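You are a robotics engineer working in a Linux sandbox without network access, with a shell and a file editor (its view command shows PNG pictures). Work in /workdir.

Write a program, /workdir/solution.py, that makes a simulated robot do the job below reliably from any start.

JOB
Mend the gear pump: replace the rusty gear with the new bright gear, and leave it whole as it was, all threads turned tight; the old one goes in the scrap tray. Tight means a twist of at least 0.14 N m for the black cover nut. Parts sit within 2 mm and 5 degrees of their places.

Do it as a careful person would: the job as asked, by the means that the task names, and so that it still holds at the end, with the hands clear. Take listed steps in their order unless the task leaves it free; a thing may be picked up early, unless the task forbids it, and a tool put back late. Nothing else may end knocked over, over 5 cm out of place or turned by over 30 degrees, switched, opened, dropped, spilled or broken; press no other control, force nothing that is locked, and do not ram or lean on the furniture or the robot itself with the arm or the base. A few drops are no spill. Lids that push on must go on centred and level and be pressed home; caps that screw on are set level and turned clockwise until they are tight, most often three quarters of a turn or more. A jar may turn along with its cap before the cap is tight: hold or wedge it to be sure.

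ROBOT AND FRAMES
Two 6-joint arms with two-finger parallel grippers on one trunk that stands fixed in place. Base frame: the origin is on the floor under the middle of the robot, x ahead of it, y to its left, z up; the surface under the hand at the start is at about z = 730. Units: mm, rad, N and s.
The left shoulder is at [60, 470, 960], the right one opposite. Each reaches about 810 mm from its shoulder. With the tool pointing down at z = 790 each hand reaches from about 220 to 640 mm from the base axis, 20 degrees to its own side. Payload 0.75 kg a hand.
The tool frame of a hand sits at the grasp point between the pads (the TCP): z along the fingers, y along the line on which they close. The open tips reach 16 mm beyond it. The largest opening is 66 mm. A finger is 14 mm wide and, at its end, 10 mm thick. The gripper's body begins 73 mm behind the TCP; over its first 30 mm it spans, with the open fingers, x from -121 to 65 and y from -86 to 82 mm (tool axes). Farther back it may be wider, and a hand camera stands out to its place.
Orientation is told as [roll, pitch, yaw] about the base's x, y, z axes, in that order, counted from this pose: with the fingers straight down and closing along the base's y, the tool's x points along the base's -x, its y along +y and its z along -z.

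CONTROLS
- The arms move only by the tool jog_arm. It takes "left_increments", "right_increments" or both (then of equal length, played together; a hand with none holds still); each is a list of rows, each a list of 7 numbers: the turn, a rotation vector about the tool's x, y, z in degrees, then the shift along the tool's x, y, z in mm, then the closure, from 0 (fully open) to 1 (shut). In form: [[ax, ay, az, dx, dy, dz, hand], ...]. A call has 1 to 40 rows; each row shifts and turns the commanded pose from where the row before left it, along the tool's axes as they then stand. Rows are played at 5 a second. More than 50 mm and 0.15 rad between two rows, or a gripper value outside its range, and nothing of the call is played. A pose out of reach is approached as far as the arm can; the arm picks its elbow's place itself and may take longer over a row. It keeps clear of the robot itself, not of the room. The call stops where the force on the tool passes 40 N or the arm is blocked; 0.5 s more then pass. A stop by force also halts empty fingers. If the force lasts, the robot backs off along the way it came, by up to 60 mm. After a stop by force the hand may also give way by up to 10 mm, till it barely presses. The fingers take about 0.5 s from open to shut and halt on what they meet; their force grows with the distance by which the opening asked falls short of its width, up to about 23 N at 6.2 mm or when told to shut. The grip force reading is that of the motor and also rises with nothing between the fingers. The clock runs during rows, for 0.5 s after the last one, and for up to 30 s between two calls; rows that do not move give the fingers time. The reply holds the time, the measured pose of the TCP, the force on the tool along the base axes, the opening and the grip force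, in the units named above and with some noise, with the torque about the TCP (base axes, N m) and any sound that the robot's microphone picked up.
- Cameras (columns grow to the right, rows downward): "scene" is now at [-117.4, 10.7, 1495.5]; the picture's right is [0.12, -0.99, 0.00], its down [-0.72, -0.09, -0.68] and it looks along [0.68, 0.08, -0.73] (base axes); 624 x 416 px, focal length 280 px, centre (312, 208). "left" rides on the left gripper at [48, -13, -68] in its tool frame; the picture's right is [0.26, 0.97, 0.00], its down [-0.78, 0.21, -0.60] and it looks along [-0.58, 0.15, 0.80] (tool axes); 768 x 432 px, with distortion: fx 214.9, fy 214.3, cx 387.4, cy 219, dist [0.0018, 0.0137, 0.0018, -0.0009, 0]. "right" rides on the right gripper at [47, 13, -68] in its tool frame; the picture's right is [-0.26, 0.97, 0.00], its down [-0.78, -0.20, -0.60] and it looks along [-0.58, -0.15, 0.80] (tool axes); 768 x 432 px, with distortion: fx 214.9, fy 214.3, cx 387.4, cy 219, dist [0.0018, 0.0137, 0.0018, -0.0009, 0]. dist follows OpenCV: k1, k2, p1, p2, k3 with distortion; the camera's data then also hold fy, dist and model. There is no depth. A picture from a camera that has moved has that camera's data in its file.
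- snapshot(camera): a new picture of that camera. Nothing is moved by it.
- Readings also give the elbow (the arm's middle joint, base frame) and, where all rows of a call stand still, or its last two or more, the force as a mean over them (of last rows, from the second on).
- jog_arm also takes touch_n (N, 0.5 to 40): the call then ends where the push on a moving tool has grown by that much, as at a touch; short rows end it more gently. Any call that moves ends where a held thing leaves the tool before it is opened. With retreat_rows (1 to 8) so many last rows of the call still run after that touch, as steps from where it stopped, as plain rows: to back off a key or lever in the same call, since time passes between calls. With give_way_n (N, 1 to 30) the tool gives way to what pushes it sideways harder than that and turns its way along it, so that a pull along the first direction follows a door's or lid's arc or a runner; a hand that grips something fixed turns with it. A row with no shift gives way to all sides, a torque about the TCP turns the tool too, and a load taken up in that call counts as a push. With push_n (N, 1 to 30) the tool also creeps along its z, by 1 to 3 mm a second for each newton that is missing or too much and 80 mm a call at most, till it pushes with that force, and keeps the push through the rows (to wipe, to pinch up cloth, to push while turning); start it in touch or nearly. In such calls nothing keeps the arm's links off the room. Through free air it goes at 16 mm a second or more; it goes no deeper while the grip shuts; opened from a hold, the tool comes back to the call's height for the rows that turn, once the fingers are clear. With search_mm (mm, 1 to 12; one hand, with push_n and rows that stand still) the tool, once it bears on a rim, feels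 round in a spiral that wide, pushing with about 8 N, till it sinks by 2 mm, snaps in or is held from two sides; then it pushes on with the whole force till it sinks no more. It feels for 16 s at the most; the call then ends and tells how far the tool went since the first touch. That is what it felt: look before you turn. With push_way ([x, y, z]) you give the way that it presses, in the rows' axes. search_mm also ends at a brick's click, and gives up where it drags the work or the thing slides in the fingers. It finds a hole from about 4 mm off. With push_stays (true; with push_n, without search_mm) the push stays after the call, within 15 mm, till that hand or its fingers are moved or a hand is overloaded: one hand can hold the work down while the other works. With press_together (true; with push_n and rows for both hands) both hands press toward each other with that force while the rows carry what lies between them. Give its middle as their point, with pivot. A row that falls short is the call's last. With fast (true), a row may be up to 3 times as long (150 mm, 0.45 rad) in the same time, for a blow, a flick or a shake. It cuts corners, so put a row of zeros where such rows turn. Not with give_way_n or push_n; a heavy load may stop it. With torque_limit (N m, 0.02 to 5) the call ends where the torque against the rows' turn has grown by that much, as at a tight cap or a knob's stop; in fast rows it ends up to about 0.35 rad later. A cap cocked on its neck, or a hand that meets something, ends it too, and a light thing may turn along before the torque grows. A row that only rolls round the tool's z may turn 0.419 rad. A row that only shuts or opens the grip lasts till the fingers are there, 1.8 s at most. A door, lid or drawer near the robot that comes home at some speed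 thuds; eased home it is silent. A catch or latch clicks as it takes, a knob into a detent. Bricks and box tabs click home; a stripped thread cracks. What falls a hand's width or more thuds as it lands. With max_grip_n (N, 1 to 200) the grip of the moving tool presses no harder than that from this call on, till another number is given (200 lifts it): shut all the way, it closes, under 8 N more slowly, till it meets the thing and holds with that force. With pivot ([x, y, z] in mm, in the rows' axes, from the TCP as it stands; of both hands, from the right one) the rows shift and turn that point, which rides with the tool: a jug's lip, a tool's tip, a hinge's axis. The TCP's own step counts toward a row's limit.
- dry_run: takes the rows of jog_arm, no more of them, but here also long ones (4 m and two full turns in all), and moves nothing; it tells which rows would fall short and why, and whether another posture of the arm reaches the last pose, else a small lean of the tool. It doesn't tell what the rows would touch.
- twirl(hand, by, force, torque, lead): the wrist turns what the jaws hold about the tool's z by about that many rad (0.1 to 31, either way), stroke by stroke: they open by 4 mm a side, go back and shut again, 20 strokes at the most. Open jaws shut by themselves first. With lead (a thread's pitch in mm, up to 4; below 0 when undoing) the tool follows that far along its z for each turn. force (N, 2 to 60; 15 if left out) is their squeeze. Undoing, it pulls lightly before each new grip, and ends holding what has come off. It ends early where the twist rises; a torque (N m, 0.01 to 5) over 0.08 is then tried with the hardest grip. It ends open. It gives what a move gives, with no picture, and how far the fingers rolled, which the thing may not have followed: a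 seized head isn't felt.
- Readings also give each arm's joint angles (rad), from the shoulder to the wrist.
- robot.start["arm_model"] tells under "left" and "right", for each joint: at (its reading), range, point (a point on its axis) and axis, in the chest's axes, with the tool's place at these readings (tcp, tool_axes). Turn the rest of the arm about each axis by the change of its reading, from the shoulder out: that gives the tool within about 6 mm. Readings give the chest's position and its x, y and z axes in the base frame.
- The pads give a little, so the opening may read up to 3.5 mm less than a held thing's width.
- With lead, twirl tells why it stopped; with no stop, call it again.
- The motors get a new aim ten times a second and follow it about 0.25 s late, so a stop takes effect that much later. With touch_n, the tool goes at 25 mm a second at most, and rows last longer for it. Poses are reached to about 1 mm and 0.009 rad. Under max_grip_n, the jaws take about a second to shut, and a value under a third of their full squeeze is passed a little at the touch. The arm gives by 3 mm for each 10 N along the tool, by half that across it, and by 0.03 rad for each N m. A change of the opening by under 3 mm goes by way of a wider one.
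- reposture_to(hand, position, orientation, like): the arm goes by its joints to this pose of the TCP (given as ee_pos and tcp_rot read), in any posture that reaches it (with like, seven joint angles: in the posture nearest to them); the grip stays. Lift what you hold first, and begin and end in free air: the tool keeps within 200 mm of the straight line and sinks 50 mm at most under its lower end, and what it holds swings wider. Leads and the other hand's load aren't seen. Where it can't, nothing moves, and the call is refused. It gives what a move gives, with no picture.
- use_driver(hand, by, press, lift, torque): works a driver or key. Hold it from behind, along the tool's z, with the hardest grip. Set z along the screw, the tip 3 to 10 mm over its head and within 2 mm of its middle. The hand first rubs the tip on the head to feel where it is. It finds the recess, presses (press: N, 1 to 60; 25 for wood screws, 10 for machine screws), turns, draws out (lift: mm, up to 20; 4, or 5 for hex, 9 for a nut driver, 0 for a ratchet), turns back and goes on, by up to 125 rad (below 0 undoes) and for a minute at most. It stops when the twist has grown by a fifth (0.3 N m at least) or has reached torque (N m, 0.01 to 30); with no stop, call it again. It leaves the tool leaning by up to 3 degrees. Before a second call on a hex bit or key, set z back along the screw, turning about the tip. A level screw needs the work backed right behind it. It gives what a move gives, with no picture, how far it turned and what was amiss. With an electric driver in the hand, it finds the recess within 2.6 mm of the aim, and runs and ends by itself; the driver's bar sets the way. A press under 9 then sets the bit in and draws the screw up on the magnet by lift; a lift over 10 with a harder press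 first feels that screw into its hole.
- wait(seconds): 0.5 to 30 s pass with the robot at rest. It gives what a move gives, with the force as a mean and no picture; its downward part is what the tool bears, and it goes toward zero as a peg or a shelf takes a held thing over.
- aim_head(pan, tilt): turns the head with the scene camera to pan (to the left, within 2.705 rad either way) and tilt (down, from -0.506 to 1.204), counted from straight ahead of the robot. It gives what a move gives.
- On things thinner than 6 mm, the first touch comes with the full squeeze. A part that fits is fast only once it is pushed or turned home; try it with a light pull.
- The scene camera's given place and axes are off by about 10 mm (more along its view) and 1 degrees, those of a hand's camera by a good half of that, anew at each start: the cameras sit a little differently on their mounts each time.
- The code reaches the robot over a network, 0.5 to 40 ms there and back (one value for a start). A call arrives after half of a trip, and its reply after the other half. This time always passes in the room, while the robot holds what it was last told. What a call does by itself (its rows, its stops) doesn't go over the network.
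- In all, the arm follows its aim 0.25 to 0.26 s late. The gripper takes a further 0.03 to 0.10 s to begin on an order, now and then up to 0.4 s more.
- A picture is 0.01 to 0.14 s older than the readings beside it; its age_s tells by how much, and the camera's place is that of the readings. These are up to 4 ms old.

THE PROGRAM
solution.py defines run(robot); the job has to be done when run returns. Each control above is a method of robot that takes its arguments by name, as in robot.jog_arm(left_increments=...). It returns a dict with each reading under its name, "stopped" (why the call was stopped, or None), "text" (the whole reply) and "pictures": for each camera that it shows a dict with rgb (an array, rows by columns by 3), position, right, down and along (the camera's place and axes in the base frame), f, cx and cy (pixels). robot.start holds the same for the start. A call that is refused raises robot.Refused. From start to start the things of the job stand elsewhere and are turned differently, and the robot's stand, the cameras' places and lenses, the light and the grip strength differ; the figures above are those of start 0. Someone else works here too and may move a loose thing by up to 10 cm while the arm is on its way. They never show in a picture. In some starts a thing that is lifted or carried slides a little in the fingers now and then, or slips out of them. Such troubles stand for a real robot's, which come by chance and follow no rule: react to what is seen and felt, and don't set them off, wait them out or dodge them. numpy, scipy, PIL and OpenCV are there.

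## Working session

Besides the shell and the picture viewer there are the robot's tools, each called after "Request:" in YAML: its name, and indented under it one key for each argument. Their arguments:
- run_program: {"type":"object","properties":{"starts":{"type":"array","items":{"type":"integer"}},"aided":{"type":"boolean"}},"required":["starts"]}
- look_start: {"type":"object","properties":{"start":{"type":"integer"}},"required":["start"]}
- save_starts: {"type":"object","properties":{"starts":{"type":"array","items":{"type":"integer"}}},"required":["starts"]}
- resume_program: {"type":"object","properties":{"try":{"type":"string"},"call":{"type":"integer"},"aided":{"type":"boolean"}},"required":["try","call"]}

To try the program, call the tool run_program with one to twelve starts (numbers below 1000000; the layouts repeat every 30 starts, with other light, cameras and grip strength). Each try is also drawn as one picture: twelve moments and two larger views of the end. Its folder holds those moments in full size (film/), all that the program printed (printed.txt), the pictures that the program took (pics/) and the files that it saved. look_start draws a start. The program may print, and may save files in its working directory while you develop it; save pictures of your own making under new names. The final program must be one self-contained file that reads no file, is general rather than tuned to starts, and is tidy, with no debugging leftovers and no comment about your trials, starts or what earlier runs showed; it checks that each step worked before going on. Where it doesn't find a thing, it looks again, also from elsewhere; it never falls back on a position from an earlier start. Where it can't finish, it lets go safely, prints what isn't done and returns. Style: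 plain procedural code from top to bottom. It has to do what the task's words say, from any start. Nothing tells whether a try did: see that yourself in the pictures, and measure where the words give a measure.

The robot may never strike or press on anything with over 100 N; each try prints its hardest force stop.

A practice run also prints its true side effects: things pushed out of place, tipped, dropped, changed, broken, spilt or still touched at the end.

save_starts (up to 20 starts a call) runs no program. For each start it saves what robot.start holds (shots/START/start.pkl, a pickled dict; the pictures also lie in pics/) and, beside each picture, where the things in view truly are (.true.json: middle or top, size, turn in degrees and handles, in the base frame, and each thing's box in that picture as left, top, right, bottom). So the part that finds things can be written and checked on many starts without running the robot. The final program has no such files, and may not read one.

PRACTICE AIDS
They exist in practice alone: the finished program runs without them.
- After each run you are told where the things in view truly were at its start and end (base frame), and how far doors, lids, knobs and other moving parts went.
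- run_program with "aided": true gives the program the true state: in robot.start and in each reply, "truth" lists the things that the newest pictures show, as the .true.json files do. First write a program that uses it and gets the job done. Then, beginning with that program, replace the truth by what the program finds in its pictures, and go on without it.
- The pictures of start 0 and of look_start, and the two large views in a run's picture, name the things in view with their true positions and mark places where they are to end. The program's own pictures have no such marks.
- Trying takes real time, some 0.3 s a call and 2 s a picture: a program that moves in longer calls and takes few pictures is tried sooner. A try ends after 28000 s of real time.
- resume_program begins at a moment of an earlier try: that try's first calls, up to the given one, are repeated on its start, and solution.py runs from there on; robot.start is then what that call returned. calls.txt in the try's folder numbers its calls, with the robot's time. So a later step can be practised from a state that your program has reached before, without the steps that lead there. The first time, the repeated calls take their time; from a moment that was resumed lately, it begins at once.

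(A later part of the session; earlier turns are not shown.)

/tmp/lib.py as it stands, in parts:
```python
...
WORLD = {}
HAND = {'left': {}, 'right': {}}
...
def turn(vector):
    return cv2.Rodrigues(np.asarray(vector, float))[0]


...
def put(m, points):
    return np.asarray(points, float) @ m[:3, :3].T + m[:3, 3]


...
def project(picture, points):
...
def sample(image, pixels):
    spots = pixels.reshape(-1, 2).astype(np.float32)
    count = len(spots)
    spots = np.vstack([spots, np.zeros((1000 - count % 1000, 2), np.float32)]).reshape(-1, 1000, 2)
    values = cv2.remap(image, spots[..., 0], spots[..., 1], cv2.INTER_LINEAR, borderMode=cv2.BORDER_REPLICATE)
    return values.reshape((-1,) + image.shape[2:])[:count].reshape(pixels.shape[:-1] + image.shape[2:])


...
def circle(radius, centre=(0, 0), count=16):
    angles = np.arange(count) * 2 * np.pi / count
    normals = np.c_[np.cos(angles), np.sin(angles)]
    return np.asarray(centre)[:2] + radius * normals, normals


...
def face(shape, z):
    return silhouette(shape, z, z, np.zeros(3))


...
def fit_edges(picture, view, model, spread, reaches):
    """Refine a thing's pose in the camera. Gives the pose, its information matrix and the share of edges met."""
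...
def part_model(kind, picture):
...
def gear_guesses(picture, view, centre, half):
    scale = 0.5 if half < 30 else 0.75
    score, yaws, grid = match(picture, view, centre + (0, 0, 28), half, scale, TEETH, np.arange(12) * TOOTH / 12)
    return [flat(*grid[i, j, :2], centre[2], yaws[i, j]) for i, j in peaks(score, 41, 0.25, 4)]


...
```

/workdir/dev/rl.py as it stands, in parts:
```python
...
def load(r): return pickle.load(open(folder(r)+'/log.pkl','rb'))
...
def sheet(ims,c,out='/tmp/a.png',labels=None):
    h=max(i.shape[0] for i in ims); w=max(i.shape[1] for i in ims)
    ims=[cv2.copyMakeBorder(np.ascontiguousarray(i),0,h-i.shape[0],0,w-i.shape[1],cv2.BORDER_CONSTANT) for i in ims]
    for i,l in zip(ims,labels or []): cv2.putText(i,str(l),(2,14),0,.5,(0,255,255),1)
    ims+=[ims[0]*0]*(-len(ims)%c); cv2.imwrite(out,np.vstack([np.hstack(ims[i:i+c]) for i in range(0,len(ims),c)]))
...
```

```bash
cd /workdir && cat src/c_task.py src/d_handle.py
```

```text
# ---------------------------------------------------------------- the bench

REST = {'left': (260, 380, 960), 'right': (270, -340, 960)}
BENCH_MIDDLE = np.array([430.0, 40.0])


def table_z():
    return WORLD['pump'][2, 3] + TABLE


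def on_pump(x, y, z, yaw=0.0):
    """An upright pose of the hand, in the pump's frame."""
    return WORLD['pump'] @ hand_pose((x, y, z), yaw)


def scene_picture():
    picture = snap('scene')
    picture['hidden'] = np.zeros(picture['image'].shape[:2], np.uint8)
    axes = Rot.from_matrix(np.c_[picture['right'], picture['down'], picture['along']]).as_matrix()
    picture['view'] = inv(WORLD['scene fix'] @ frame(picture['position'], axes))
    return picture


def survey():
    """Note where the bench is bare, and roughly where the tray, the carton and the upright nut driver stand."""
    for h in HAND:
        withdraw(h)
    picture = scene_picture()
    colours, seen, grid = plan_view(picture, picture['view'], np.r_[BENCH_MIDDLE, table_z()], 390, 3.0)
    colours = np.log(cv2.GaussianBlur(colours, (0, 0), 1.0) + 8)
    tints = np.dstack([colours[..., 0] - colours[..., 1], colours[..., 1] - colours[..., 2], colours[..., 1]])
    wood = np.median(tints[seen & (abs(grid[..., 0] - 380) < 130) & (abs(grid[..., 1] - 40) < 300)], axis=0)
    taken = opened((abs(tints - wood) > (0.1, 0.13, 0.6)).any(2) | ~seen, 4)
    WORLD['bench'] = taken, grid
    for name, colour, height, size in (('tray', red, 22, (112, 96, 50)), ('carton', teal, 15, (60, 54, 35))):
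        found = find_patch(picture, picture['view'], np.r_[BENCH_MIDDLE - (0, 90), table_z() + height], 290, colour, *size)
        if found is not None:
            WORLD[name] = at_height(found, table_z())
    colours, seen, grid = plan_view(picture, picture['view'], np.r_[BENCH_MIDDLE, table_z() + 110], 270, 2.0)
    WORLD['tall'] = [flat(*middle) for middle, _, long, short, area in patches(opened((yellow(colours) > 0.5) & seen, 3), grid)
                     if long > 30 and short < 42 and beside(np.r_[middle, 0], WORLD['pump'], (31, 58)) > 25]
    #D say('tall', [(inv(WORLD['pump']) @ t)[:2, 3] for t in WORLD['tall']])


def obstacles(skip=None):
    """Boxes that stand on the bench: pose, half sizes and the height of the top."""
    boxes = [(WORLD['pump'], (31, 58), WORLD['pump'][2, 3] + STUD_TOP + 2),
             (WORLD['pump'] @ flat(-8, 0), (58, 86), WORLD['pump'][2, 3] - 5)]
    boxes += [(WORLD[name], half, table_z() + height)
              for name, half, height in (('tray', (47, 57), 28), ('carton', (30, 30), 20)) if name in WORLD and name != skip]
    boxes += [(pose, (22, 22), table_z() + 150) for pose in WORLD['tall']]
    return boxes + [(pose, KINDS[kind_of(name)]['half'], pose[2, 3] + KINDS[kind_of(name)]['height'])
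                    for name, pose in WORLD['parts'].items() if name != skip]


def beside(points, pose, half):
    """Level distance from points to a box."""
    return norm(np.maximum(abs(put(inv(pose), points)[..., :2]) - half, 0), axis=-1)


def clearance(pose, opening, skip):
    """How near the open hand comes to the things on the bench."""
    back = np.array([0.0, 15, 30, 50, 80])
    points = [np.c_[x * (7 + 0.25 * back), y * (opening / 2 + 4 + 0.36 * back), 16 - back] for x in (-1, 1) for y in (-1, 1)]
    points.append([(x, y, -73) for x in (-30, 30) for y in (-86, -43, 43, 86)] + [(65, y, -68) for y in (-25, 25)]
                  + [(x, y, -98) for x in (-60, -90, -121) for y in (-25, 25)])
    points = put(pose, np.vstack(points))
    return min(np.hypot(beside(points, box, half), np.maximum(points[:, 2] - top, 0)).min()
               for box, half, top in obstacles(skip) if not (skip and top <= pose[2, 3] - 20))


def bare_spot(half, cost):
    """The cheapest place at which a box of these half sizes would stand on bare bench."""
    taken, grid = WORLD['bench']
    for box, size, _ in obstacles():
        taken = taken | (beside(grid, box, size) < 1)
    free = cv2.dilate(taken, np.ones((2 * (half[0] // 3) + 1, 2 * (half[1] // 3) + 1), np.uint8)) == 0
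    for pose in WORLD['tall']:
        free &= beside(grid, pose, (0, 0)) > 165
    room = 3 * cv2.distanceTransform(free.astype(np.uint8), cv2.DIST_L2, 3)[free]
    if not free.any():
        raise Trouble('there is no room on the bench')
    return grid[free][np.argmin(cost(grid[free]) + 3 * np.maximum(10 - room, 0))]


def span(h, places):
    return norm(places[..., :2] - HAND[h]['points'][0, :2], axis=-1)


def parking_place(name):
    kind = kind_of(name)
    if kind == 'gear':
        return meeting_place()
    wish = put(WORLD['pump'], {'nut': (-125, 85, 0), 'housing': (-115, 160, 0), 'cover': (-115, 250, 0)}[kind])
    return bare_spot((18, 27) if kind == 'nut' else (63, 54),
                     lambda places: norm((places - wish)[:, :2] * (1, 2), axis=1) + 9 * np.maximum(span('left', places) - 560, 0))


def meeting_place():
    """A bare place that both hands reach."""
    return bare_spot((33, 33), lambda places: span('right', places) + 9 * np.maximum(span('left', places) - 570, 0)
                     + 2 * np.maximum(80 - beside(places, WORLD['pump'], (31, 58)), 0)
                     + 0.9 * np.maximum(560 - span('right', places), 0))


# ---------------------------------------------------------------- moving about

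def travel(h, pose, **options):
    """Go to a pose, high enough over all that stands near the way."""
    hand, now = HAND[h], tool(h)
    hang = hand['held'][2, 3] + 4 if hand['load'] else 18
    way, high = np.linspace(now[:3, 3], pose[:3, 3], 25), max(now[2, 3], pose[2, 3])
    if norm((way[-1] - way[0])[:2]) > 12 or norm(gap(pose, now)[3:]) > 0.2:
        for box, half, top in obstacles():
            distance = beside(way, box, half).min()
            high = max(high, top + 12 + (hang if distance < 80 else -65 if distance < 135 else -np.inf))
    poses = [within_reach(h, p) for p in (at_height(now, high), at_height(pose, high))]
    if any(p is None for p in poses):
        raise Trouble('the %s hand cannot get to %s' % (h, pose[:3, 3].round()))
    return glide(h, *poses, pose, **options)


def withdraw(h):
    if norm(tool(h)[:3, 3] - REST[h]) > 30:
        travel(h, hand_pose(REST[h], 0), step=40)


def facing(h, place):
    """The turn of the hand at which its camera is on the shoulder's side."""
    way = outward(h, place)
    return np.arctan2(way[1], way[0])


def view_pose(h, place, distance, yaw):
    return within_reach(h, hand_pose(place + (0, 0, distance), yaw), distance)


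# ---------------------------------------------------------------- getting ready

def learn_camera(h):
    for place in ((300, 220, 900), (330, 200, 930), (290, 150, 890)):
        glide(h, hand_pose(np.multiply(place, (1, 1 if h == 'left' else -1, 1)), 0), step=40)
        shots = []
        for width in (14, 40, OPENING):
            jaws(h, width, rest=4)
            shots.append((snap(h), HAND[h]['width']))
        share = locate_camera(h, shots)
        #D say('fingers', h, share, HAND[h]['mount'][:3, 3])
        if share > 0.6:
            return
    raise Trouble('the %s camera does not show its fingers' % h)


def find_pump():
    WORLD['scene fix'] = np.eye(4)
    for h in HAND:
        glide(h, hand_pose(REST[h], 0), step=40)
    for pan, tilt in ((None, None), (0.1, 0.85), (0.35, 0.8), (-0.25, 0.8)):
        if pan is not None:
            call('aim_head', pan=pan, tilt=tilt)
        picture = scene_picture()
        cover = find_patch(picture, picture['view'], np.r_[BENCH_MIDDLE, 730 - TABLE + COVER_TOP], 260, gold, 113, 63, 50)
        if cover is not None:
            WORLD['pump'] = raised(cover, -COVER_TOP)
            WORLD['pump guess'] = six_of(WORLD['pump'])[[0, 1, 2, 5]]
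            return
    raise Trouble('the pump is not to be seen')


def learn_arm(h, views):
    """Look at the pump from all sides, to learn how the arm truly stands."""
    learn_camera(h)
    for x, y, distance, yaw in views:
        pose = view_pose(h, put(WORLD['pump'], (x, y, COVER_TOP)), distance, yaw + yaw_of(WORLD['pump']))
        if pose is not None:
            travel(h, pose)
            picture = look_at_pump(h, rough=len(HAND[h]['views']) < 3, learn=True)
            #D say('view', h, picture and picture['share'], picture and picture['seen'] * U, np.degrees(HAND[h]['offsets']), six_of(WORLD['pump']))
    if len(HAND[h]['views']) < len(views) // 2:
        raise Trouble('the %s camera does not show the pump' % h)


def get_ready():
    WORLD.update({'on pump': {'housing', 'cover'}, 'parts': {}, 'fitted': {}, 'tall': []})
    find_pump()
    rough = WORLD['pump']
    learn_arm('left', [(-35, 0, 96, 0), (-60, 60, 66, -0.8), (-5, 60, 61, -1.57), (-70, 10, 46, 0), (-10, 30, 46, 0.2),
                       (-25, -20, 56, 0.8), (0, -30, 51, 1.57), (0, -20, 46, -0.4)])
    WORLD['scene fix'] = frame(WORLD['pump'][:3, 3] - rough[:3, 3])
    withdraw('left')
    learn_arm('right', [(0, 0, 130, 0.6), (10, 0, 100, 0), (0, 20, 100, 1.57), (-20, -30, 70, 0.9), (0, -20, 90, -0.8)])
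    survey()


# ---------------------------------------------------------------- picking up and setting down

def floors(name):
    """The heights at which a part that was lost or moved may stand."""
    last, base = WORLD['parts'][name], WORLD['pump'][2, 3]
    heights = [last[2, 3], table_z()]
    if name == 'new gear':
        heights.append(table_z() + 20)
    if beside(last[:3, 3], WORLD['pump'], (31, 58)) < 40:
        heights += [base + z for z in {'nut': (COVER_TOP, STUD_TOP), 'gear': (0, 28, SHAFT_TOP), 'housing': (0, 28, STUD_TOP),
                                       'cover': (HOUSING_TOP, STUD_TOP)}[kind_of(name)]]
    return [z for k, z in enumerate(heights) if all(abs(z - other) > 3 for other in heights[:k])]


def is_another(name, pose):
    """Whether a pose is that of a like part which is known to stand there."""
    others = [other for key, other in {**WORLD['parts'], **WORLD['fitted']}.items() if key != name and kind_of(key) == kind_of(name)]
    return any(norm(other[:2, 3] - pose[:2, 3]) < 11 for other in others)


def sight(h, name, half):
    """Where a loose part stands near its last known place, by one picture; or None."""
    picture, last, found = hand_picture(h), WORLD['parts'][name], []
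    for floor in [last[2, 3]] if half < 30 else floors(name):
        found += see_part(name, picture, inv(camera(h)), np.r_[last[:2, 3], floor], half)
    found = [(0.2 * norm(pose[:2, 3] - last[:2, 3]) + 2 * abs(wrap(yaw_of(pose) - yaw_of(last), period(name))) - 100 * share, pose)
             for share, pose in found if not is_another(name, pose)]
    #D say('sight', name, [(round(c), six_of(inv(WORLD['pump']) @ p)[[0, 1, 2, 5]] * (1, 1, 1, 57.3)) for c, p in sorted(found, key=lambda item: item[0])][:3], truth(name))
    if not found:
        return None
    WORLD['parts'][name] = min(found, key=lambda item: item[0])[1]
    return WORLD['parts'][name]


def find_part(h, name):
    last = WORLD['parts'][name]
    top = last[:3, 3] + (0, 0, KINDS[kind_of(name)]['height'])
    for by, distance, yaw in (((0, 0), 75, 0), ((20, 0), 130, 0), ((0, -50), 120, -1.2), ((0, 50), 120, 1.2), ((80, 0), 120, 0),
                              ((-70, 0), 120, 0)):
        pose = view_pose(h, top + (*by, 0), distance, yaw)
        if pose is not None:
            travel(h, pose, width=OPENING)
            if sight(h, name, 130) is not None:
                return WORLD['parts'][name]
    raise Trouble('the %s is not to be seen' % name)


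def period(name):
    return 2 * np.pi / KINDS[kind_of(name)]['turns']


def grips(name, phase=0.0, leans=(0,)):
    """The poses of the hand, in a part's frame, at which it can hold the part."""
    kind = KINDS[kind_of(name)]
    yaws = phase + np.arange(kind['turns']) * period(name) if kind['turns'] > 1 else [-np.pi / 2]
    return [hand_pose(kind['grip'], yaw) @ frame(axes=turn((0, -lean, 0))) for lean in leans for yaw in yaws]


def over_pump(pose):
    return beside(pose[:3, 3], WORLD['pump'], (31, 58)) < 1


def best_grip(h, name, choices, goal=None):
    """Of these grips the one with most room round it that the arm reaches, also at the goal."""
    part, kind = WORLD['parts'][name], kind_of(name)

    def cost(grip):
        pose = part @ grip
        if kind == 'gear' and over_pump(part):
            return abs(wrap(yaw_of(inv(WORLD['pump']) @ pose) + np.pi / 2))
        return (60 * np.arccos(min(-grip[2, 2], 1)) - 2 * min(clearance(pose, KINDS[kind]['opening'], name), 15)
                + 4 * abs(wrap(yaw_of(pose) - facing(h, part[:3, 3]))) - 6 * pose[0, 0] * (part[0, 3] > 450))

    for grip in sorted(choices, key=cost):
        places = [part] if goal is None else [part, flat(*goal, yaw_of(part) + facing(h, goal) - facing(h, part[:3, 3]))]
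        if all(reaches(h, raised(place @ grip, up)) for place in places for up in (0, 45)):
            return grip
    return None


def lose_load(h):
    """Note that the part has left the hand; it is to be looked for below."""
    hand = HAND[h]
    #D hand_picture(h); say('LOST', hand['load'], rel(h), truth(hand['load']))
    WORLD['parts'][hand['load']] = flat(*hand['last seen'][:2], table_z())
    hand['load'] = None


def holding(h):
    """Check by feel and by sight that the part is still in the hand, and note how it sits there."""
    hand = HAND[h]
    if hand['load'] and abs(hand['width'] - KINDS[kind_of(hand['load'])]['width']) > 3.5:
        lose_load(h)
    if hand['load']:
        held = see_load(h, hand_picture(h))
        hand['held'] = hand['held'] if held is None else held
        hand['last seen'] = tool(h)[:3, 3]
    return hand['load'] is not None


def take(h, name, part):
    """Note that the jaws hold a part that stands at this pose."""
    held = inv(tool(h)) @ part
    grip = put(held, KINDS[kind_of(name)]['grip'])
    HAND[h].update({'load': name, 'held': shifted(held, (0, -grip[1], 0)), 'last seen': part[:3, 3]})
    WORLD['parts'].pop(name, None)


def rise(h, by, step=12.0):
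    glide(h, within_reach(h, raised(tool(h), by)), step=step, free=False)


def pick_up(h, name, choices, goal=None):
    """Try to take a loose part. Gives None if this arm does not reach it, else whether the hand has it."""
    kind = KINDS[kind_of(name)]
    part = find_part(h, name)
    grip = best_grip(h, name, choices, goal)
    if grip is None:
        return None
    top = WORLD['pump'][2, 3] + STUD_TOP if over_pump(part) else part[2, 3]
    travel(h, at_height(part @ grip, max(part[2, 3] + kind['height'], top - 10) + 30), width=kind['opening'], step=20)
    near = sight(h, name, 25)
    if near is None or norm(near[:2, 3] - part[:2, 3]) > 8:
        return False
    part = flat(*near[:3, 3], yaw_of(part) + wrap(yaw_of(near) - yaw_of(part), period(name)))
    sink(h, part @ grip, across=0.7)
    #D say('at grip', name, gap(part @ grip, tool(h)) * U, rel(h))
    slacken(h)
    if gap(part @ grip, tool(h))[2] > -4 and abs(jaws(h, 0) - kind['width']) < 2:
        take(h, name, part)
        holding(h)
        rise(h, max(top - part[2, 3], 0) + 15, step=5.0)
        if holding(h):
            return True
    jaws(h, kind['opening'])
    rise(h, 45)
    return False


def let_go(h):
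    hand = HAND[h]
    slacken(h)
    part = tool(h) @ hand['held']
    jaws(h, KINDS[kind_of(hand['load'])]['opening'])
    hand['load'] = None
    rise(h, 45)
    return part


def bringing(h, spot, yaw):
    """The pose of the hand, turned so, at which its load stands at a spot; it leans if it must."""
    held = HAND[h]['held']
    pose = flat(*spot, yaw - yaw_of(inv(held))) @ inv(held)
    return within_reach(h, pose, held[2, 3])


def set_down(h, spot, yaw):
    """Stand the held part at a spot. Gives False if it slipped out on the way."""
    name = HAND[h]['load']
    travel(h, bringing(h, spot + (0, 0, 25), yaw))
    if not holding(h):
        return False
    sink(h, bringing(h, spot - (0, 0, 25), yaw), across=1.0, press=4.0)
    if not holding(h):
        return False
    #D say('set down', name, (tool(h) @ HAND[h]['held'])[:3, 3] - spot)
    part = let_go(h)
    WORLD['parts'][name] = flat(*part[:2, 3], spot[2], yaw_of(part))
    return True


LEANS = (0, 0.12, 0.24, 0.36, 0.48, 0.6)


def bring_near(name):
    """Move a part that the left hand cannot take upright to a place where it can."""
    place = WORLD['parts'][name][:3, 3]
    h = min(HAND, key=lambda h: span(h, place))
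    goal = meeting_place()
    if h == 'right':
        withdraw('left')
    if pick_up(h, name, grips(name, TOOTH / 2 * (kind_of(name) == 'gear'), LEANS), goal):
        set_down(h, goal, yaw_of(tool(h)) + facing(h, goal) - facing(h, tool(h)[:3, 3]))
    if h == 'right':
        withdraw(h)


def get_hold(name, choices):
    """Take a part with the left hand, wherever it has got to."""
    for _ in range(8):
        part = WORLD['parts'][name]
        got = pick_up('left', name, choices) if over_pump(part) or span('left', part[:3, 3]) < 590 else None
        if got:
            return
        if got is None:
            bring_near(name)
    raise Trouble('the %s could not be picked up' % name)


def park(name, choices):
    for _ in range(5):
        if not HAND['left']['load']:
            get_hold(name, choices)
        if set_down('left', parking_place(name), 0.0):
            return
    raise Trouble('the %s could not be put aside' % name)
```

```bash
cd /workdir && cat src/e_job.py; cat dev/build.py dev/full.py dev/ed.py
```

```text
# ---------------------------------------------------------------- the nuts

NUTS = ['first nut', 'second nut', 'third nut']
SIXTH = np.pi / 3
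STROKE = 5 * SIXTH
NUT_GRIP = COVER_TOP + 18.5
TIGHT = 0.18    # as read at the wrist, whose own friction is a part of it


def over_stud(h, stud, height, yaw=None):
    yaw = yaw_of(inv(WORLD['pump']) @ tool(h)) if yaw is None else yaw
    return within_reach(h, on_pump(*stud, height, yaw), 12)


def wrist_room(h, way):
    """How far the wrist can still turn counter-clockwise (way 1) or clockwise (way -1)."""
    return 2.92 - way * wrist_sense(h) * HAND[h]['q'][5]


def comes_up(h):
    """Pull lightly at what the jaws hold."""
    hand = HAND[h]
    low, aim, slope = tool(h)[2, 3], hand['aim'], forward(h, hand['q'], True)[1][2, 1]
    for k in range(1, 9):
        play(h, [aim + np.eye(6)[1] * 4 * k / slope])
        if hand['force'][2] < -8:
            break
        if tool(h)[2, 3] > low + 3:
            hand['way'] = np.eye(6)[1] * np.sign(slope)
            recall_aim(h, hand['way'] != 0, 1)
            return True
    play(h, [aim])
    return False


def new_stroke(h, stud, height, angle):
    """Open the jaws, turn them round the nut and shut them again. A hand that is not at the nut comes down on it anew."""
    if norm(gap(over_stud(h, stud, height), tool(h))[:3]) > 6:
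        slacken(h)
        glide(h, at_height(tool(h), WORLD['pump'][2, 3] + NUT_GRIP + 35), step=12, free=False)
        jaws(h, 24)
        roll(h, angle)
        glide(h, over_stud(h, stud, height + 16), step=12)
        sink(h, over_stud(h, stud, height))
    else:
        slacken(h, over_stud(h, stud, height), width=22)
        roll(h, angle)
        settle(h, over_stud(h, stud, height), across=1.2, along=3, tilt=0.03, tries=3)
    slacken(h, over_stud(h, stud, height), width=0)
    return abs(HAND[h]['width'] - KINDS['nut']['width']) < 3


def unscrew(h, name, stud):
    """Turn a nut off its stud and lift it."""
    travel(h, over_stud(h, stud, NUT_GRIP + 35, 0), width=24)
    look_at_pump(h)
    turned = 0.0
    for _ in range(14):
        if not new_stroke(h, stud, NUT_GRIP + min(0.15 * turned, 6), -SIXTH * min((wrist_room(h, -1) + 0.1) // SIXTH, 5)):
            rise(h, 25)
            continue
        angle = min(STROKE, wrist_room(h, 1))
        roll(h, angle)
        turned += angle
        #D say('turned', np.degrees(turned), HAND[h]['width'], rel())
        grip = (inv(WORLD['pump']) @ tool(h))[2, 3] - STUD_TOP + 2
        if turned > 26 and comes_up(h):
            del WORLD['fitted'][name]
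            take(h, name, tool(h) @ inv(hand_pose((0, 0, grip), 0)))
            rise(h, 12)
            holding(h)
            return
    raise Trouble('the %s does not come off' % name)


def start_nut(h, stud):
    """Set the held nut on a stud and give it its first turn. Tells whether the thread has taken it."""
    hand = HAND[h]
    spot = put(WORLD['pump'], (*stud, STUD_TOP))
    travel(h, bringing(h, spot + (0, 0, 25), 0))
    roll(h, wrist_room(h, 1))
    for by in ((0, 0), (0, 0), (1.5, 0), (-1.5, 0), (0, 1.5), (0, -1.5), (0, 0)):
        if not holding(h):
            return False
        look_at_pump(h)
        yaw = yaw_of(tool(h))
        glide(h, bringing(h, spot + (*by, 9), yaw), step=8)
        sink(h, bringing(h, spot + (*by, -8), yaw), step=2.0, press=4.0)
        #D say('nut on stud', six_of(inv(WORLD['pump']) @ tool(h) @ hand['held'])[:3] - (*stud, 0), hand['force'])
        slacken(h, push=6)
        roll(h, -STROKE, pace=0.2, torque_limit=0.15)
        #D say('first turn', rel(), hand['force'], hand['width'])
        slacken(h)
        if not comes_up(h):
            hand['load'] = None
            return True
        rise(h, 12)
        roll(h, wrist_room(h, 1))
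    return False


def twist_tight(h):
    """Turn the nut on in small steps until it is firm or the jaws yield. Gives the twist that it took."""
    hand, twists = HAND[h], [0.0]
    width = hand['width']
    while len(twists) < 25 and wrist_room(h, -1) > 0 and np.mean(twists[-2:]) < 0.25 and hand['width'] < width + 0.9:
        roll(h, -0.035)
        twists.append(hand['torque'][2])
    #D say('twists', np.array(twists), width, hand['width'])
    return np.convolve(twists, (0.5, 0.5)).max()


def screw_home(h, stud):
    """Run a nut down its stud and tighten it. Gives the twist that it took."""
    turned, twist = STROKE, 0.0
    for _ in range(16):
        if not new_stroke(h, stud, NUT_GRIP + max(5.0 - 0.16 * turned, 0), SIXTH * min((wrist_room(h, 1) + 0.1) // SIXTH, 5)):
            rise(h, 25)
            continue
        angle = min(STROKE, wrist_room(h, -1) - 0.1)
        stopped = roll(h, -angle, pace=0.2, torque_limit=0.13)
        turned += angle
        #D say('run down', np.degrees(turned), HAND[h]['width'], rel(), HAND[h]['torque'][2], stopped)
        twist = twist_tight(h) if stopped and HAND[h]['width'] > 10 else 0.0
        if twist > TIGHT:
            break
    slacken(h)
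    jaws(h, 24)
    rise(h, 35)
    return twist


def fit_nut(name, stud):
    for _ in range(5):
        get_hold(name, grips(name))
        if start_nut('left', stud):
            WORLD['fitted'][name] = WORLD['pump'] @ flat(*stud, COVER_TOP)
            twist = screw_home('left', stud)
            if twist < TIGHT:
                raise Trouble('the %s does not get tight' % name)
            print('The %s is tight: %.2f N m at the wrist.' % (name, twist))
            return
        if HAND['left']['load']:
            park(name, grips(name))
    raise Trouble('the %s does not start on its stud' % name)


# ---------------------------------------------------------------- housing, cover and gears

TRIALS = [(0, 0, 0), (0, 0, 0), (1.2, 0, 1), (-1.2, 0, -1), (0, 1.2, -1), (0, -1.2, 1), (1.5, 1.5, 2), (-1.5, -1.5, -2),
          (-1.5, 1.5, 2), (1.5, -1.5, -2)]


def take_off(name):
    WORLD['parts'][name] = WORLD['fitted'].pop(name)
    WORLD['on pump'].discard(name)
    park(name, grips(name))


def seat_pose(h, seat):
    """The pose of the hand that puts its load on a seat, with the jaws closing across the pump."""
    hand = HAND[h]
    off = wrap(yaw_of(WORLD['pump']) - np.pi / 2 - yaw_of(seat @ inv(hand['held'])))
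    return seat @ flat(0, 0, 0, off - wrap(off, period(hand['load']))) @ inv(hand['held'])


def lower_onto(h, seat, entry):
    """Work the held part down onto its seat, trying a little to each side wherever it sticks."""
    hand, spin = HAND[h], 0.07 if kind_of(HAND[h]['load']) == 'gear' else 0.008
    travel(h, raised(seat_pose(h, seat), max(entry, STUD_TOP - seat[2, 3] + WORLD['pump'][2, 3]) + 20))
    if not holding(h):
        return False
    look_at_pump(h)
    level, trials, middle = entry + 6, list(TRIALS), seat
    while trials:
        dx, dy, da = trials.pop(0)
        aim = shifted(middle, (dx, dy, 0)) @ flat(0, 0, 0, da * spin)
        glide(h, raised(seat_pose(h, aim), level + 3), step=6, free=False)
        sink(h, raised(seat_pose(h, aim), -6))
        #D say('lowered', hand['load'], (dx, dy, da), gap(tool(h) @ hand['held'], seat) * U, hand['force'])
        if not holding(h):
            return False
        slacken(h)
        height = (tool(h) @ hand['held'])[2, 3] - seat[2, 3]
        #D say('   height', height, truth(hand['load']))
        if height < 2.5:
            return True
        if height < level - 10:
            trials, middle = list(TRIALS), aim
        level = height + 1
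    return False


def sits(h, name, seat):
    """Look whether a part is on its seat."""
    WORLD['parts'][name] = seat
    pose = sight(h, name, 25)
    if pose is None or abs(gap(pose, seat)[:3]).max() > 3 or abs(wrap(gap(pose, seat)[5], period(name))) > 0.15:
        return False
    WORLD['fitted'][name] = seat
    del WORLD['parts'][name]
    return True


def fit(name, seat, entry, choices):
    for _ in range(5):
        get_hold(name, choices)
        if lower_onto('left', seat, entry):
            let_go('left')
            if sits('left', name, seat):
                WORLD['on pump'].add(name)
                return
        elif HAND['left']['load']:
            rise('left', entry + 10, step=5.0)
            if holding('left'):
                park(name, choices)
    raise Trouble('the %s does not go on' % name)


def find_rusty(h):
    """The seat of the rusty gear, and the grip on a gear at which the jaws close across the pump there."""
    for y, yaw in ((0, -np.pi / 2), (0, 0), (-20, np.pi / 2), (20, -0.8)):
        travel(h, within_reach(h, on_pump(0, y, 85, yaw)), width=OPENING)
        view = inv(camera(h)) @ WORLD['pump']
        for _, pose in see_part('old gear', hand_picture(h), view, np.zeros(3), 40):
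            for shaft in SHAFTS:
                if norm(pose[:3, 3] - (*shaft, 0)) < 5:
                    phase = TOOTH / 2 * round(wrap(-np.pi / 2 - yaw_of(pose), TOOTH) / (TOOTH / 2))
                    return WORLD['pump'] @ flat(*shaft, 0, yaw_of(pose)), grips('gear', phase)
    raise Trouble('no rusty gear is to be seen in the pump')


def scrap(name, choices):
    for _ in range(5):
        get_hold(name, choices)
        h, spot = 'left', WORLD['tray'][:3, 3] + (0, 0, 4)
        if span(h, spot) > 660:
            if not set_down(h, meeting_place(), 0.0):
                continue
            withdraw(h)
            h = 'right'
            if not pick_up(h, name, choices):
                withdraw(h)
                continue
        yaw = facing(h, spot) + wrap(yaw_of(WORLD['tray']) - facing(h, spot), np.pi)
        done = set_down(h, spot, yaw)
        #D hand_picture(h); say('scrapped', truth(name), truth('tray'))
        if h == 'right':
            withdraw(h)
        if done:
            return
    raise Trouble('the old gear does not get into the tray')


# ---------------------------------------------------------------- the job

def mend():
    get_ready()
    pump = WORLD['pump']
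    WORLD['parts']['new gear'] = raised(WORLD['carton'], 20)
    for _ in range(5):
        if span('left', WORLD['parts']['new gear'][:3, 3]) > 590:
            bring_near('new gear')
    seats = {'housing': pump, 'cover': raised(pump, HOUSING_TOP)}
    WORLD['fitted'].update(seats, **{name: pump @ flat(*stud, COVER_TOP) for name, stud in zip(NUTS, STUDS)})
    #D mark('ready')
    for name, stud in zip(NUTS, STUDS):
        unscrew('left', name, stud)
        park(name, grips(name))
    #D mark('nuts_off')
    take_off('cover')
    take_off('housing')
    #D mark('open')
    seat, choices = find_rusty('left')
    WORLD['parts']['old gear'] = seat
    scrap('old gear', choices)
    #D mark('scrapped')
    fit('new gear', seat, SHAFT_TOP, choices)
    #D mark('gear_in')
    fit('housing', seats['housing'], STUD_TOP, grips('housing'))
    #D mark('housing_on')
    fit('cover', seats['cover'], STUD_TOP - HOUSING_TOP, grips('cover'))
    #D mark('cover_on')
    for name, stud in zip(NUTS, STUDS):
        fit_nut(name, stud)


def run(robot):
    set_up(robot)
    mend()
    for h in HAND:
        withdraw(h)
import sys,glob,zlib,base64,pickle,re
# usage: build.py experiment.py [mark.pkl]
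src=''.join(open(f).read() for f in sorted(glob.glob('/workdir/src/*.py')))
src=re.sub(r'#D ','',src).replace('def run(robot)','def job(robot)')
blob=None
if len(sys.argv)>2:
    raw=open(sys.argv[2],'rb').read(); blob=base64.b64encode(zlib.compress(raw)).decode(); print('resume at call',pickle.loads(raw)[2])
open('/workdir/solution.py','w').write(src+open('/workdir/dev/hook.py').read()+'\n'+open(sys.argv[1]).read()+'\nRESUME = %r\n'%blob)
def main(robot): job(robot)
import re
def sub(f,a,b,n=1):
    p='/workdir/src/'+f+'.py'; s=open(p).read()
    assert s.count(a)>=1,(f,a[:60])
    assert n==0 or s.count(a)==n,(f,a[:60],s.count(a))
    open(p,'w').write(s.replace(a,b))
def fun(f,name,new):
    """replace a whole top-level function"""
    p='/workdir/src/'+f+'.py'; s=open(p).read()
    m=re.search(r'^def %s\(.*?(?=^\S|\Z)'%name,s,re.S|re.M) and re.search(r'^def %s\([^\n]*\n(?:[ \t][^\n]*\n|\n)*'%name,s+'\n',re.M)
    assert m,name
    open(p,'w').write(s[:m.start()]+(new.strip('\n')+'\n\n\n' if new.strip() else '')+s[m.end():])
```

```bash
cd /workdir && cat dev/hook.py dev/rl.py dev/plan30.py; ls runs | tail -5; ls runs/022 runs/022/*  | head -60
```

```text
# ---- development hook
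import pickle, zlib, base64, traceback, time as _time, copy
np.set_printoptions(precision=2, suppress=True, linewidth=200)
LOG = []; COUNT = [0]; NOTES = []
_call = call
def call(name, **args):
    reply = _call(name, **args); COUNT[0] += 1
    r = {k: v for k, v in reply.items() if k != 'pictures'}
    if reply.get('pictures'):
        r['pictures'] = {c: {k: (cv2.imencode('.png', np.asarray(v))[1] if k == 'rgb' else v) for k, v in p.items()} for c, p in reply['pictures'].items()}
    LOG.append(dict(n=COUNT[0], name=name, args=args, reply=r, stack=[f.name for f in traceback.extract_stack()[-8:-1]],
                    state=pickle.dumps(({h: {k: v for k, v in d.items() if k != 'views'} for h, d in HAND.items()}, WORLD)) if name == 'snapshot' else None,
                    aim={h: HAND[h].get('aim') for h in HAND}, tool={h: tool(h) for h in HAND}))
    return reply
def say(*a):
    NOTES.append('%d: ' % COUNT[0] + ' '.join(str(np.round(x, 2)) if isinstance(x, (float, np.floating)) else str(x) for x in a))
def mark(name):
    pickle.dump((HAND, WORLD, COUNT[0]), open('mark_%s.pkl' % name, 'wb')); say('MARK', name)
def restore(robot, blob):
    hands, world, COUNT[0] = pickle.loads(zlib.decompress(base64.b64decode(blob)))
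    LINK['robot'] = robot; WORLD.clear(); WORLD.update(world)
    for h in HAND: HAND[h].clear(); HAND[h].update(hands[h])
    note(robot.start)
def run(robot):
    t0 = _time.process_time()
    try:
        if RESUME: restore(robot, RESUME)
        LOG.append(dict(n=0,name='start',args={},reply={'truth':robot.start.get('truth')},stack=[],state=None)); truth('x')
        main(robot)
    except Exception:
        say(traceback.format_exc()); print(traceback.format_exc()[-600:])
    finally:
        pickle.dump(LOG, open('log.pkl', 'wb')); open('notes.txt', 'w').write('\n'.join(NOTES) + '\n')
        print('calls', COUNT[0], 'cpu', round(_time.process_time() - t0))
U=np.array([1,1,1,57.3,57.3,57.3])
def rel(h='left'):
    m=inv(WORLD['pump'])@tool(h); return np.r_[m[:3,3],np.degrees(Rot.from_matrix(m[:3,:3]@DOWN).as_rotvec())]
def truth(name):
    key={'new gear':'bright gear','old gear':'rusty gear','cover':'pump cover'}.get(name,name.split()[-1])
    for e in LOG[::-1]:
        if e['reply'].get('truth'):
            t=e['reply']['truth']; t=t['things'] if isinstance(t,dict) else t
            for x in t:
                if x['name'].endswith('gear housing') and 'P' not in TRUE: TRUE['P']=np.array(x['centre'])-(0,0,14.7)
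            return ['%s y%d t%d'%((np.array(x['centre'])-TRUE.get('P',0)).round().astype(int).tolist(),x.get('yaw'),x.get('tilt',0)) for x in t if 'centre' in x and x['name'].endswith(key)]
TRUE={}
import sys,pickle,numpy as np,cv2,glob,os,re,types
np.set_printoptions(precision=2,suppress=True,linewidth=220)
def lib():
    src=''.join(open(f).read() for f in sorted(glob.glob('/workdir/src/*.py')))
    m=types.ModuleType('S'); m.say=print; m.mark=lambda n:None; exec(compile(re.sub(r'#D ','',src),'lib','exec'),m.__dict__); open('/tmp/lib.py','w').write(src); return m
def folder(r): return r if os.path.isdir(str(r)) else sorted(glob.glob('/workdir/runs/%s*'%r))[0]
def load(r): return pickle.load(open(folder(r)+'/log.pkl','rb'))
def pic(S,e):
    hands,world=pickle.loads(e['state'])
    for h in hands: S.HAND[h].clear(); S.HAND[h].update(hands[h],views=[])
    S.WORLD.clear(); S.WORLD.update(world)
    c=e['args']['camera']; p=dict(e['reply']['pictures'][c]); p['rgb']=cv2.imdecode(p['rgb'],1); p['image']=p['rgb'].astype(np.float32)
    if c!='scene' and 'mount' in S.HAND[c]: S.hide_fingers(c,p)
    return p
def draw(S,p,view,sc=1.5,crop=(130,0,640,330)):
    l,t,r,b=crop; im=cv2.resize(p['rgb'][t:b,l:r,::-1].copy(),None,fx=sc,fy=sc,interpolation=cv2.INTER_CUBIC)
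    f=lambda u:tuple((((u-[l,t]+.5)*sc-.5)*8).round().astype(int).tolist())
    if 'met' in p:
        P,E,ok=p['met']; U=S.project(p,S.put(view,P))
        for u,e,o in zip(U,E,ok):
            cv2.circle(im,f(u),8,(0,255,0) if o else (0,0,255),-1,cv2.LINE_AA,3)
            if not o: cv2.line(im,f(u),f(e),(255,0,255),1,cv2.LINE_AA,3)
    return im
def sheet(ims,c,out='/tmp/a.png',labels=None):
    h=max(i.shape[0] for i in ims); w=max(i.shape[1] for i in ims)
    ims=[cv2.copyMakeBorder(np.ascontiguousarray(i),0,h-i.shape[0],0,w-i.shape[1],cv2.BORDER_CONSTANT) for i in ims]
    for i,l in zip(ims,labels or []): cv2.putText(i,str(l),(2,14),0,.5,(0,255,255),1)
    ims+=[ims[0]*0]*(-len(ims)%c); cv2.imwrite(out,np.vstack([np.hstack(ims[i:i+c]) for i in range(0,len(ims),c)]))
if __name__=='__main__':
    L=load(sys.argv[1]); a,b=int(sys.argv[2]),int(sys.argv[3]); h=sys.argv[4] if len(sys.argv)>4 else 'left'; mode=sys.argv[5] if len(sys.argv)>5 else 'c'
    S=lib(); pq=None
    for e in L:
        r=e['reply']
        if h+'_joint angles' not in r:
            if a<=e['n']<=b: print(e['n'],'snap',e['args']['camera'])
            continue
        q=np.array(r[h+'_joint angles'])[[0,1,3,4,5,6]]
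        if a<=e['n']<=b:
            rows=e['args'].get(h+'_increments',[]); opt={k:v for k,v in e['args'].items() if 'increments' not in k}
            if mode=='j': print(e['n'],e['stack'][-3:-1],len(rows),'q',q,'dq',np.round((q-(pq if pq is not None else q))*1000),'lag before',np.round((e['aim'][h]-(pq if pq is not None else q))*1000))
            else: print(e['n'],e['name'][:5],e['stack'][-2],len(rows),'P',e['tool'][h][:3,3].round(1),np.degrees(S.Rot.from_matrix(e['tool'][h][:3,:3]@S.DOWN).as_rotvec()).round(1),'F',r[h+'_ft_force'],'T',r[h+'_wrist_torque'],'w',r[h+'_grip_width'],r[h+'_grasp_force'],opt or '',r['stopped'] or '',[l for l in r['text'].split('\n') if not re.match('(time|left|right|chest|head|truth)',l)] or '')
        pq=q
import sys; sys.path.insert(0,'/workdir/dev'); from rl import *
S=lib(); S.truth=lambda n:''; S.say=lambda *a:None
e=[e for e in load('021_start1') if e['name']=='snapshot'][5]; pic(S,e)
S.withdraw=lambda h:None; S.glide=lambda *a,**k:None; ims=[]
for s in range(30):
    st=pickle.load(open(f'/workdir/shots/{s}/start.pkl','rb')); p=st['pictures']['scene']
    S.snap=lambda c:dict(p,image=np.asarray(p['rgb'],np.float32))
    S.WORLD.clear(); S.WORLD.update({'on pump': {'housing', 'cover'}, 'parts': {}, 'fitted': {}, 'tall': []})
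    S.find_pump(); S.WORLD['pump']=S.flat(*S.WORLD['pump'][:3,3]); S.survey(); P=S.inv(S.WORLD['pump']); out=[]
    for n in ['new gear']+S.NUTS+['cover','housing','old gear']:
        x=S.parking_place(n); S.WORLD['parts'][n]=S.flat(*x,np.pi/2*(n in('cover','housing'))); out.append(S.put(P,x)[:2].round().astype(int).tolist())
    print(s,[(P@t)[:2,3].round().astype(int).tolist() for t in S.WORLD['tall']],out)
022_start16
022_start19
022_start2
022_start25
022_start3ls: cannot access 'runs/022': No such file or directory
ls: cannot access 'runs/022/*': No such file or directory
```

```bash
cd /workdir && ls runs/022_start3; tail -12 runs/022_start3/notes.txt | cut -c1-250; cat > /tmp/x.py <<'E'
import sys; sys.path.insert(0,'/workdir/dev'); from rl import *
S=lib(); S.truth=lambda n:''
L=load('022_start3')
E=[e for e in L if e['name']=='snapshot' and 'find_rusty' in e['stack']]
ims=[]
for e in E:
    p=pic(S,e); view=S.inv(e['tool']['left']@S.HAND['left']['mount'])@S.WORLD['pump']
    for g in S.gear_guesses(p,view,np.zeros(3),40):
        seen,_,share=S.fit_edges(p,view@g,S.part_model('gear',p),np.array([4,4,1.5,.004,.004,.08]),(2,2))
        hub=np.median(S.sample(p['image'],S.project(p,S.put(seen,S.face(S.circle(9.5),28)[0]))),axis=0)
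        print(e['n'],g[:3,3],share,hub,hub[0]/hub[1])
    ims.append(p['rgb'][0:330,200:600,::-1])
sheet(ims,2)
E
python /tmp/x.py
```

```text
calls.txt
film
film.png
log.pkl
mark_nuts_off.pkl
mark_open.pkl
mark_ready.pkl
notes.txt
pics
printed.txt
solution.py
    def main(robot): job(robot)
                     ~~~^^^^^^^
  File "solution.py", line 1559, in job
    mend()
    ~~~~^^
  File "solution.py", line 1543, in mend
    seat, choices = find_rusty('left')
                    ~~~~~~~~~~^^^^^^^^
  File "solution.py", line 1499, in find_rusty
    raise Trouble('no rusty gear is to be seen in the pump')
<run_path>.Trouble: no rusty gear is to be seen in the pump

440 [ -1.   -15.25   0.  ] 0.9333333333333333 [60.04 49.96 44.87] 1.2019353
440 [-1. 17.  0.] 0.8111111111111111 [82.27 90.9  99.09] 0.9051343
440 [-18.25  20.75   0.  ] 0.3111111111111111 [ 96.44 107.82 146.31] 0.8945092
440 [24.5 -1.   0. ] 0.3 [82.22 80.95 71.73] 1.0157437
442 [-1.   16.25  0.  ] 0.9444444444444444 [83.53 91.59 93.13] 0.9119439
442 [ -1.   -15.25   0.  ] 0.9111111111111111 [46.76 38.4  33.18] 1.2175262
442 [-28.  -26.5   0. ] 0.25555555555555554 [61.9  71.09 96.88] 0.8707054
442 [-28.75   5.     0.  ] 0.2777777777777778 [76.26 84.76 98.07] 0.89972
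444 [ -1. -16.   0.] 0.8777777777777778 [45.6  37.3  32.76] 1.2223763
444 [-1.  15.5  0. ] 0.8666666666666667 [80.79 87.93 88.62] 0.9187939
446 [ -1. -16.   0.] 0.9545454545454546 [51.66 42.14 35.84] 1.2259223
446 [-1.75 16.25  0.  ] 0.8666666666666667 [73.55 80.92 83.07] 0.90895927
446 [-23.5   6.5   0. ] 0.3888888888888889 [ 84.87  92.71 100.32] 0.9153658
446 [ 15.5 -37.    0. ] 0.43333333333333335 [84.74 84.88 76.02] 0.9983433
```

View /tmp/a.png

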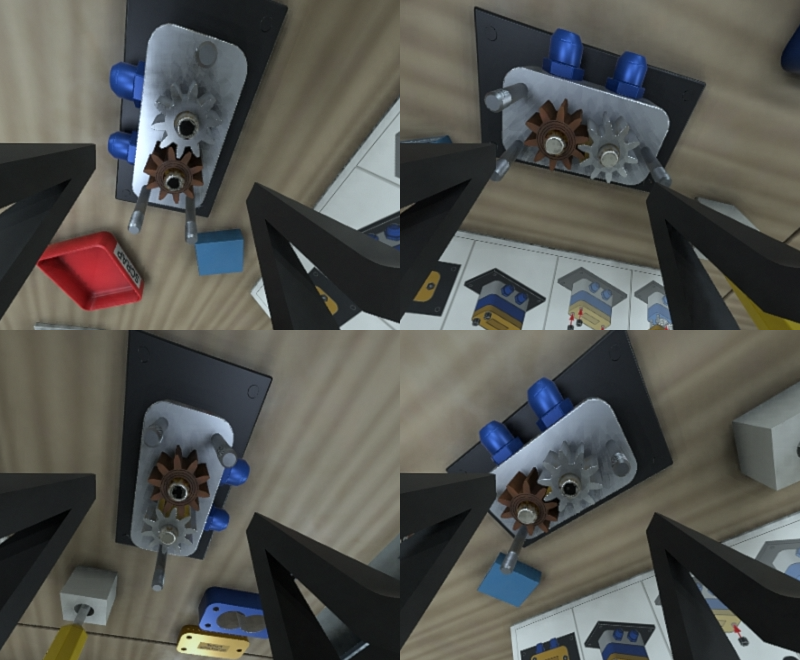

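```bash
cd /workdir && cat > /tmp/x.py <<'E'
import sys; sys.path.insert(0,'/workdir/dev'); from rl import *
S=lib(); S.truth=lambda n:''
for r in sorted(glob.glob('/workdir/runs/02[0-2]*')+glob.glob('/workdir/runs/019*')):
    try: L=load(r)
    except Exception: continue
    E=[e for e in L if e['name']=='snapshot' and 'find_rusty' in e['stack']][:1]
    for e in E:
        p=pic(S,e); view=S.inv(e['tool']['left']@S.HAND['left']['mount'])@S.WORLD['pump']
        for g in S.gear_guesses(p,view,np.zeros(3),40)[:2]:
            seen,_,share=S.fit_edges(p,view@g,S.part_model('gear',p),np.array([4,4,1.5,.004,.004,.08]),(2,2))
            hub=np.median(S.sample(p['image'],S.project(p,S.put(seen,S.face(S.circle(9.5),28)[0]))),axis=0)
            hub2=np.median(S.sample(p['image'],S.project(p,S.put(seen,np.vstack([S.face(S.circle(r,count=10),28)[0]@S.turn((0,0,S.TOOTH/2)) for r in (11,13,15)])))),axis=0)
            print(r[-12:],e['n'],g[:2,3],round(share,2),hub,round(hub[0]/hub[1],2),round(hub[0]/hub[2],2),hub2,round(hub2[0]/hub2[1],2),round(hub2[0]/hub2[2],2))
E
python /tmp/x.py; grep -n "" runs/022_start25/notes.txt | sed -n '/MARK open/,$p' | cut -c1-260 | head -30
```

```text
s/021_start1 356 [  0.5 -16. ] 0.93 [50.64 35.75 27.75] 1.42 1.82 [67.75 45.02 33.48] 1.5 2.02
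s/021_start1 356 [ 0.5  16.25] 0.88 [71.51 70.99 70.14] 1.01 1.02 [73.38 72.03 70.99] 1.02 1.03
s/021_start4 358 [  0.5  -16.75] 0.94 [64.69 43.4  35.15] 1.49 1.84 [86.64 56.72 42.93] 1.53 2.02
s/021_start4 358 [ 0.5 15.5] 0.87 [91.06 86.48 87.23] 1.05 1.04 [92.24 86.79 87.87] 1.06 1.05
s/021_start9 337 [  0.5 -17.5] 0.94 [56.44 41.22 35.69] 1.37 1.58 [71.43 47.16 36.69] 1.51 1.95
s/021_start9 337 [ 0.5 15.5] 0.83 [71.62 69.12 71.22] 1.04 1.01 [71.94 68.5  70.65] 1.05 1.02
/022_start12 427 [  0.5  -15.25] 0.84 [55.75 39.96 32.5 ] 1.39 1.72 [70.72 46.06 35.27] 1.54 2.01
/022_start12 427 [ 0.5 17. ] 0.81 [73.2  70.42 69.55] 1.04 1.05 [72.21 69.09 66.36] 1.05 1.09
/022_start16 441 [ -0.25 -16.  ] 0.94 [61.95 45.68 37.25] 1.36 1.66 [74.93 52.1  40.6 ] 1.44 1.85
/022_start16 441 [-0.25 16.25] 0.87 [88.12 88.65 90.1 ] 0.99 0.98 [94.23 94.77 94.58] 0.99 1.0
/022_start19 427 [  0.5  -15.25] 0.9 [58.08 44.8  39.8 ] 1.3 1.46 [70.9  51.65 43.02] 1.37 1.65
/022_start19 427 [-0.25 16.25] 0.79 [85.87 88.72 95.6 ] 0.97 0.9 [90.51 94.1  98.89] 0.96 0.92
s/022_start2 424 [  0.5 -17.5] 0.92 [55.75 43.08 36.07] 1.29 1.55 [72.5  51.65 40.07] 1.4 1.81
s/022_start2 424 [ 0.5 15.5] 0.84 [84.71 87.68 89.62] 0.97 0.95 [89.95 92.47 92.75] 0.97 0.97
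/022_start25 463 [ -0.25 -17.5 ] 0.96 [58.04 42.88 36.18] 1.35 1.6 [71.61 48.82 40.34] 1.47 1.77
/022_start25 463 [-0.25 15.5 ] 0.91 [93.45 93.05 98.08] 1.0 0.95 [90.93 90.84 92.97] 1.0 0.98
s/022_start3 440 [ -1.   -15.25] 0.93 [60.04 49.96 44.87] 1.2 1.34 [75.74 58.04 47.75] 1.31 1.59
s/022_start3 440 [-1. 17.] 0.81 [82.27 90.9  99.09] 0.91 0.83 [82.83 91.72 99.81] 0.9 0.83
81:461: MARK open
82:465: sight old gear [(-89, array([ -0.17, -16.52,  -1.62,  17.77]))] ['[0, -16, 15] y-72 t0']
83:467: sight old gear [(-93, array([ -0.54, -16.48,  -0.77,  17.87]))] ['[0, -16, 15] y-72 t0']
84:484: at grip old gear [ 0.74 -0.85  0.8  -0.28  0.13  0.07] [ -1.28 -15.63  20.43   0.32   0.12 -90.2 ]
85:487: load old gear 0.94 [ 0.05  0.38 -0.13] [ 1.53 -0.2  22.45]
86:489: load old gear 0.93 [ 0.03  0.06 -0.08] [ 1.24 -0.21 22.87]
87:491: load old gear 0.96 [ 0.2  -0.06  0.22] [ 1.53 -0.29 22.51]
88:499: load old gear 0.96 [ 0.05  0.1  -0.02] [ 1.62 -0.33 22.45]
89:499: set down old gear [ 5.9   5.44 29.43]
90:503: scrapped ['[-181, -94, -25] y94 t90'] ['[-178, -64, -33] y-96 t0']
91:503: MARK scrapped
92:505: sight new gear [] ['[0, 16, 15] y-90 t0', '[-185, -192, -33] y-87 t0']
93:507: sight new gear [] ['[0, 16, 15] y-90 t0', '[-185, -192, -33] y-87 t0']
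94:509: sight new gear [] ['[0, 16, 15] y-90 t0', '[-185, -191, -33] y-88 t0']
95:511: sight new gear [] ['[0, 16, 15] y-90 t0', '[-186, -193, -33] y-86 t0']
96:513: sight new gear [] ['[0, 16, 15] y-90 t0', '[-186, -193, -33] y-86 t0']
97:515: sight new gear [] ['[0, 16, 15] y-90 t0', '[-186, -193, -33] y-86 t0']
98:515: Traceback (most recent call last):
99:  File "solution.py", line 1591, in run
100:    main(robot)
101:    ~~~~^^^^^^^
102:  File "solution.py", line 1610, in main
103:    def main(robot): job(robot)
104:                     ~~~^^^^^^^
105:  File "solution.py", line 1559, in job
106:    mend()
107:    ~~~~^^
108:  File "solution.py", line 1547, in mend
109:    fit('new gear', seat, SHAFT_TOP, choices)
110:    ~~~^^^^^^^^^^^^^^^^^^^^^^^^^^^^^^^^^^^^^^
```

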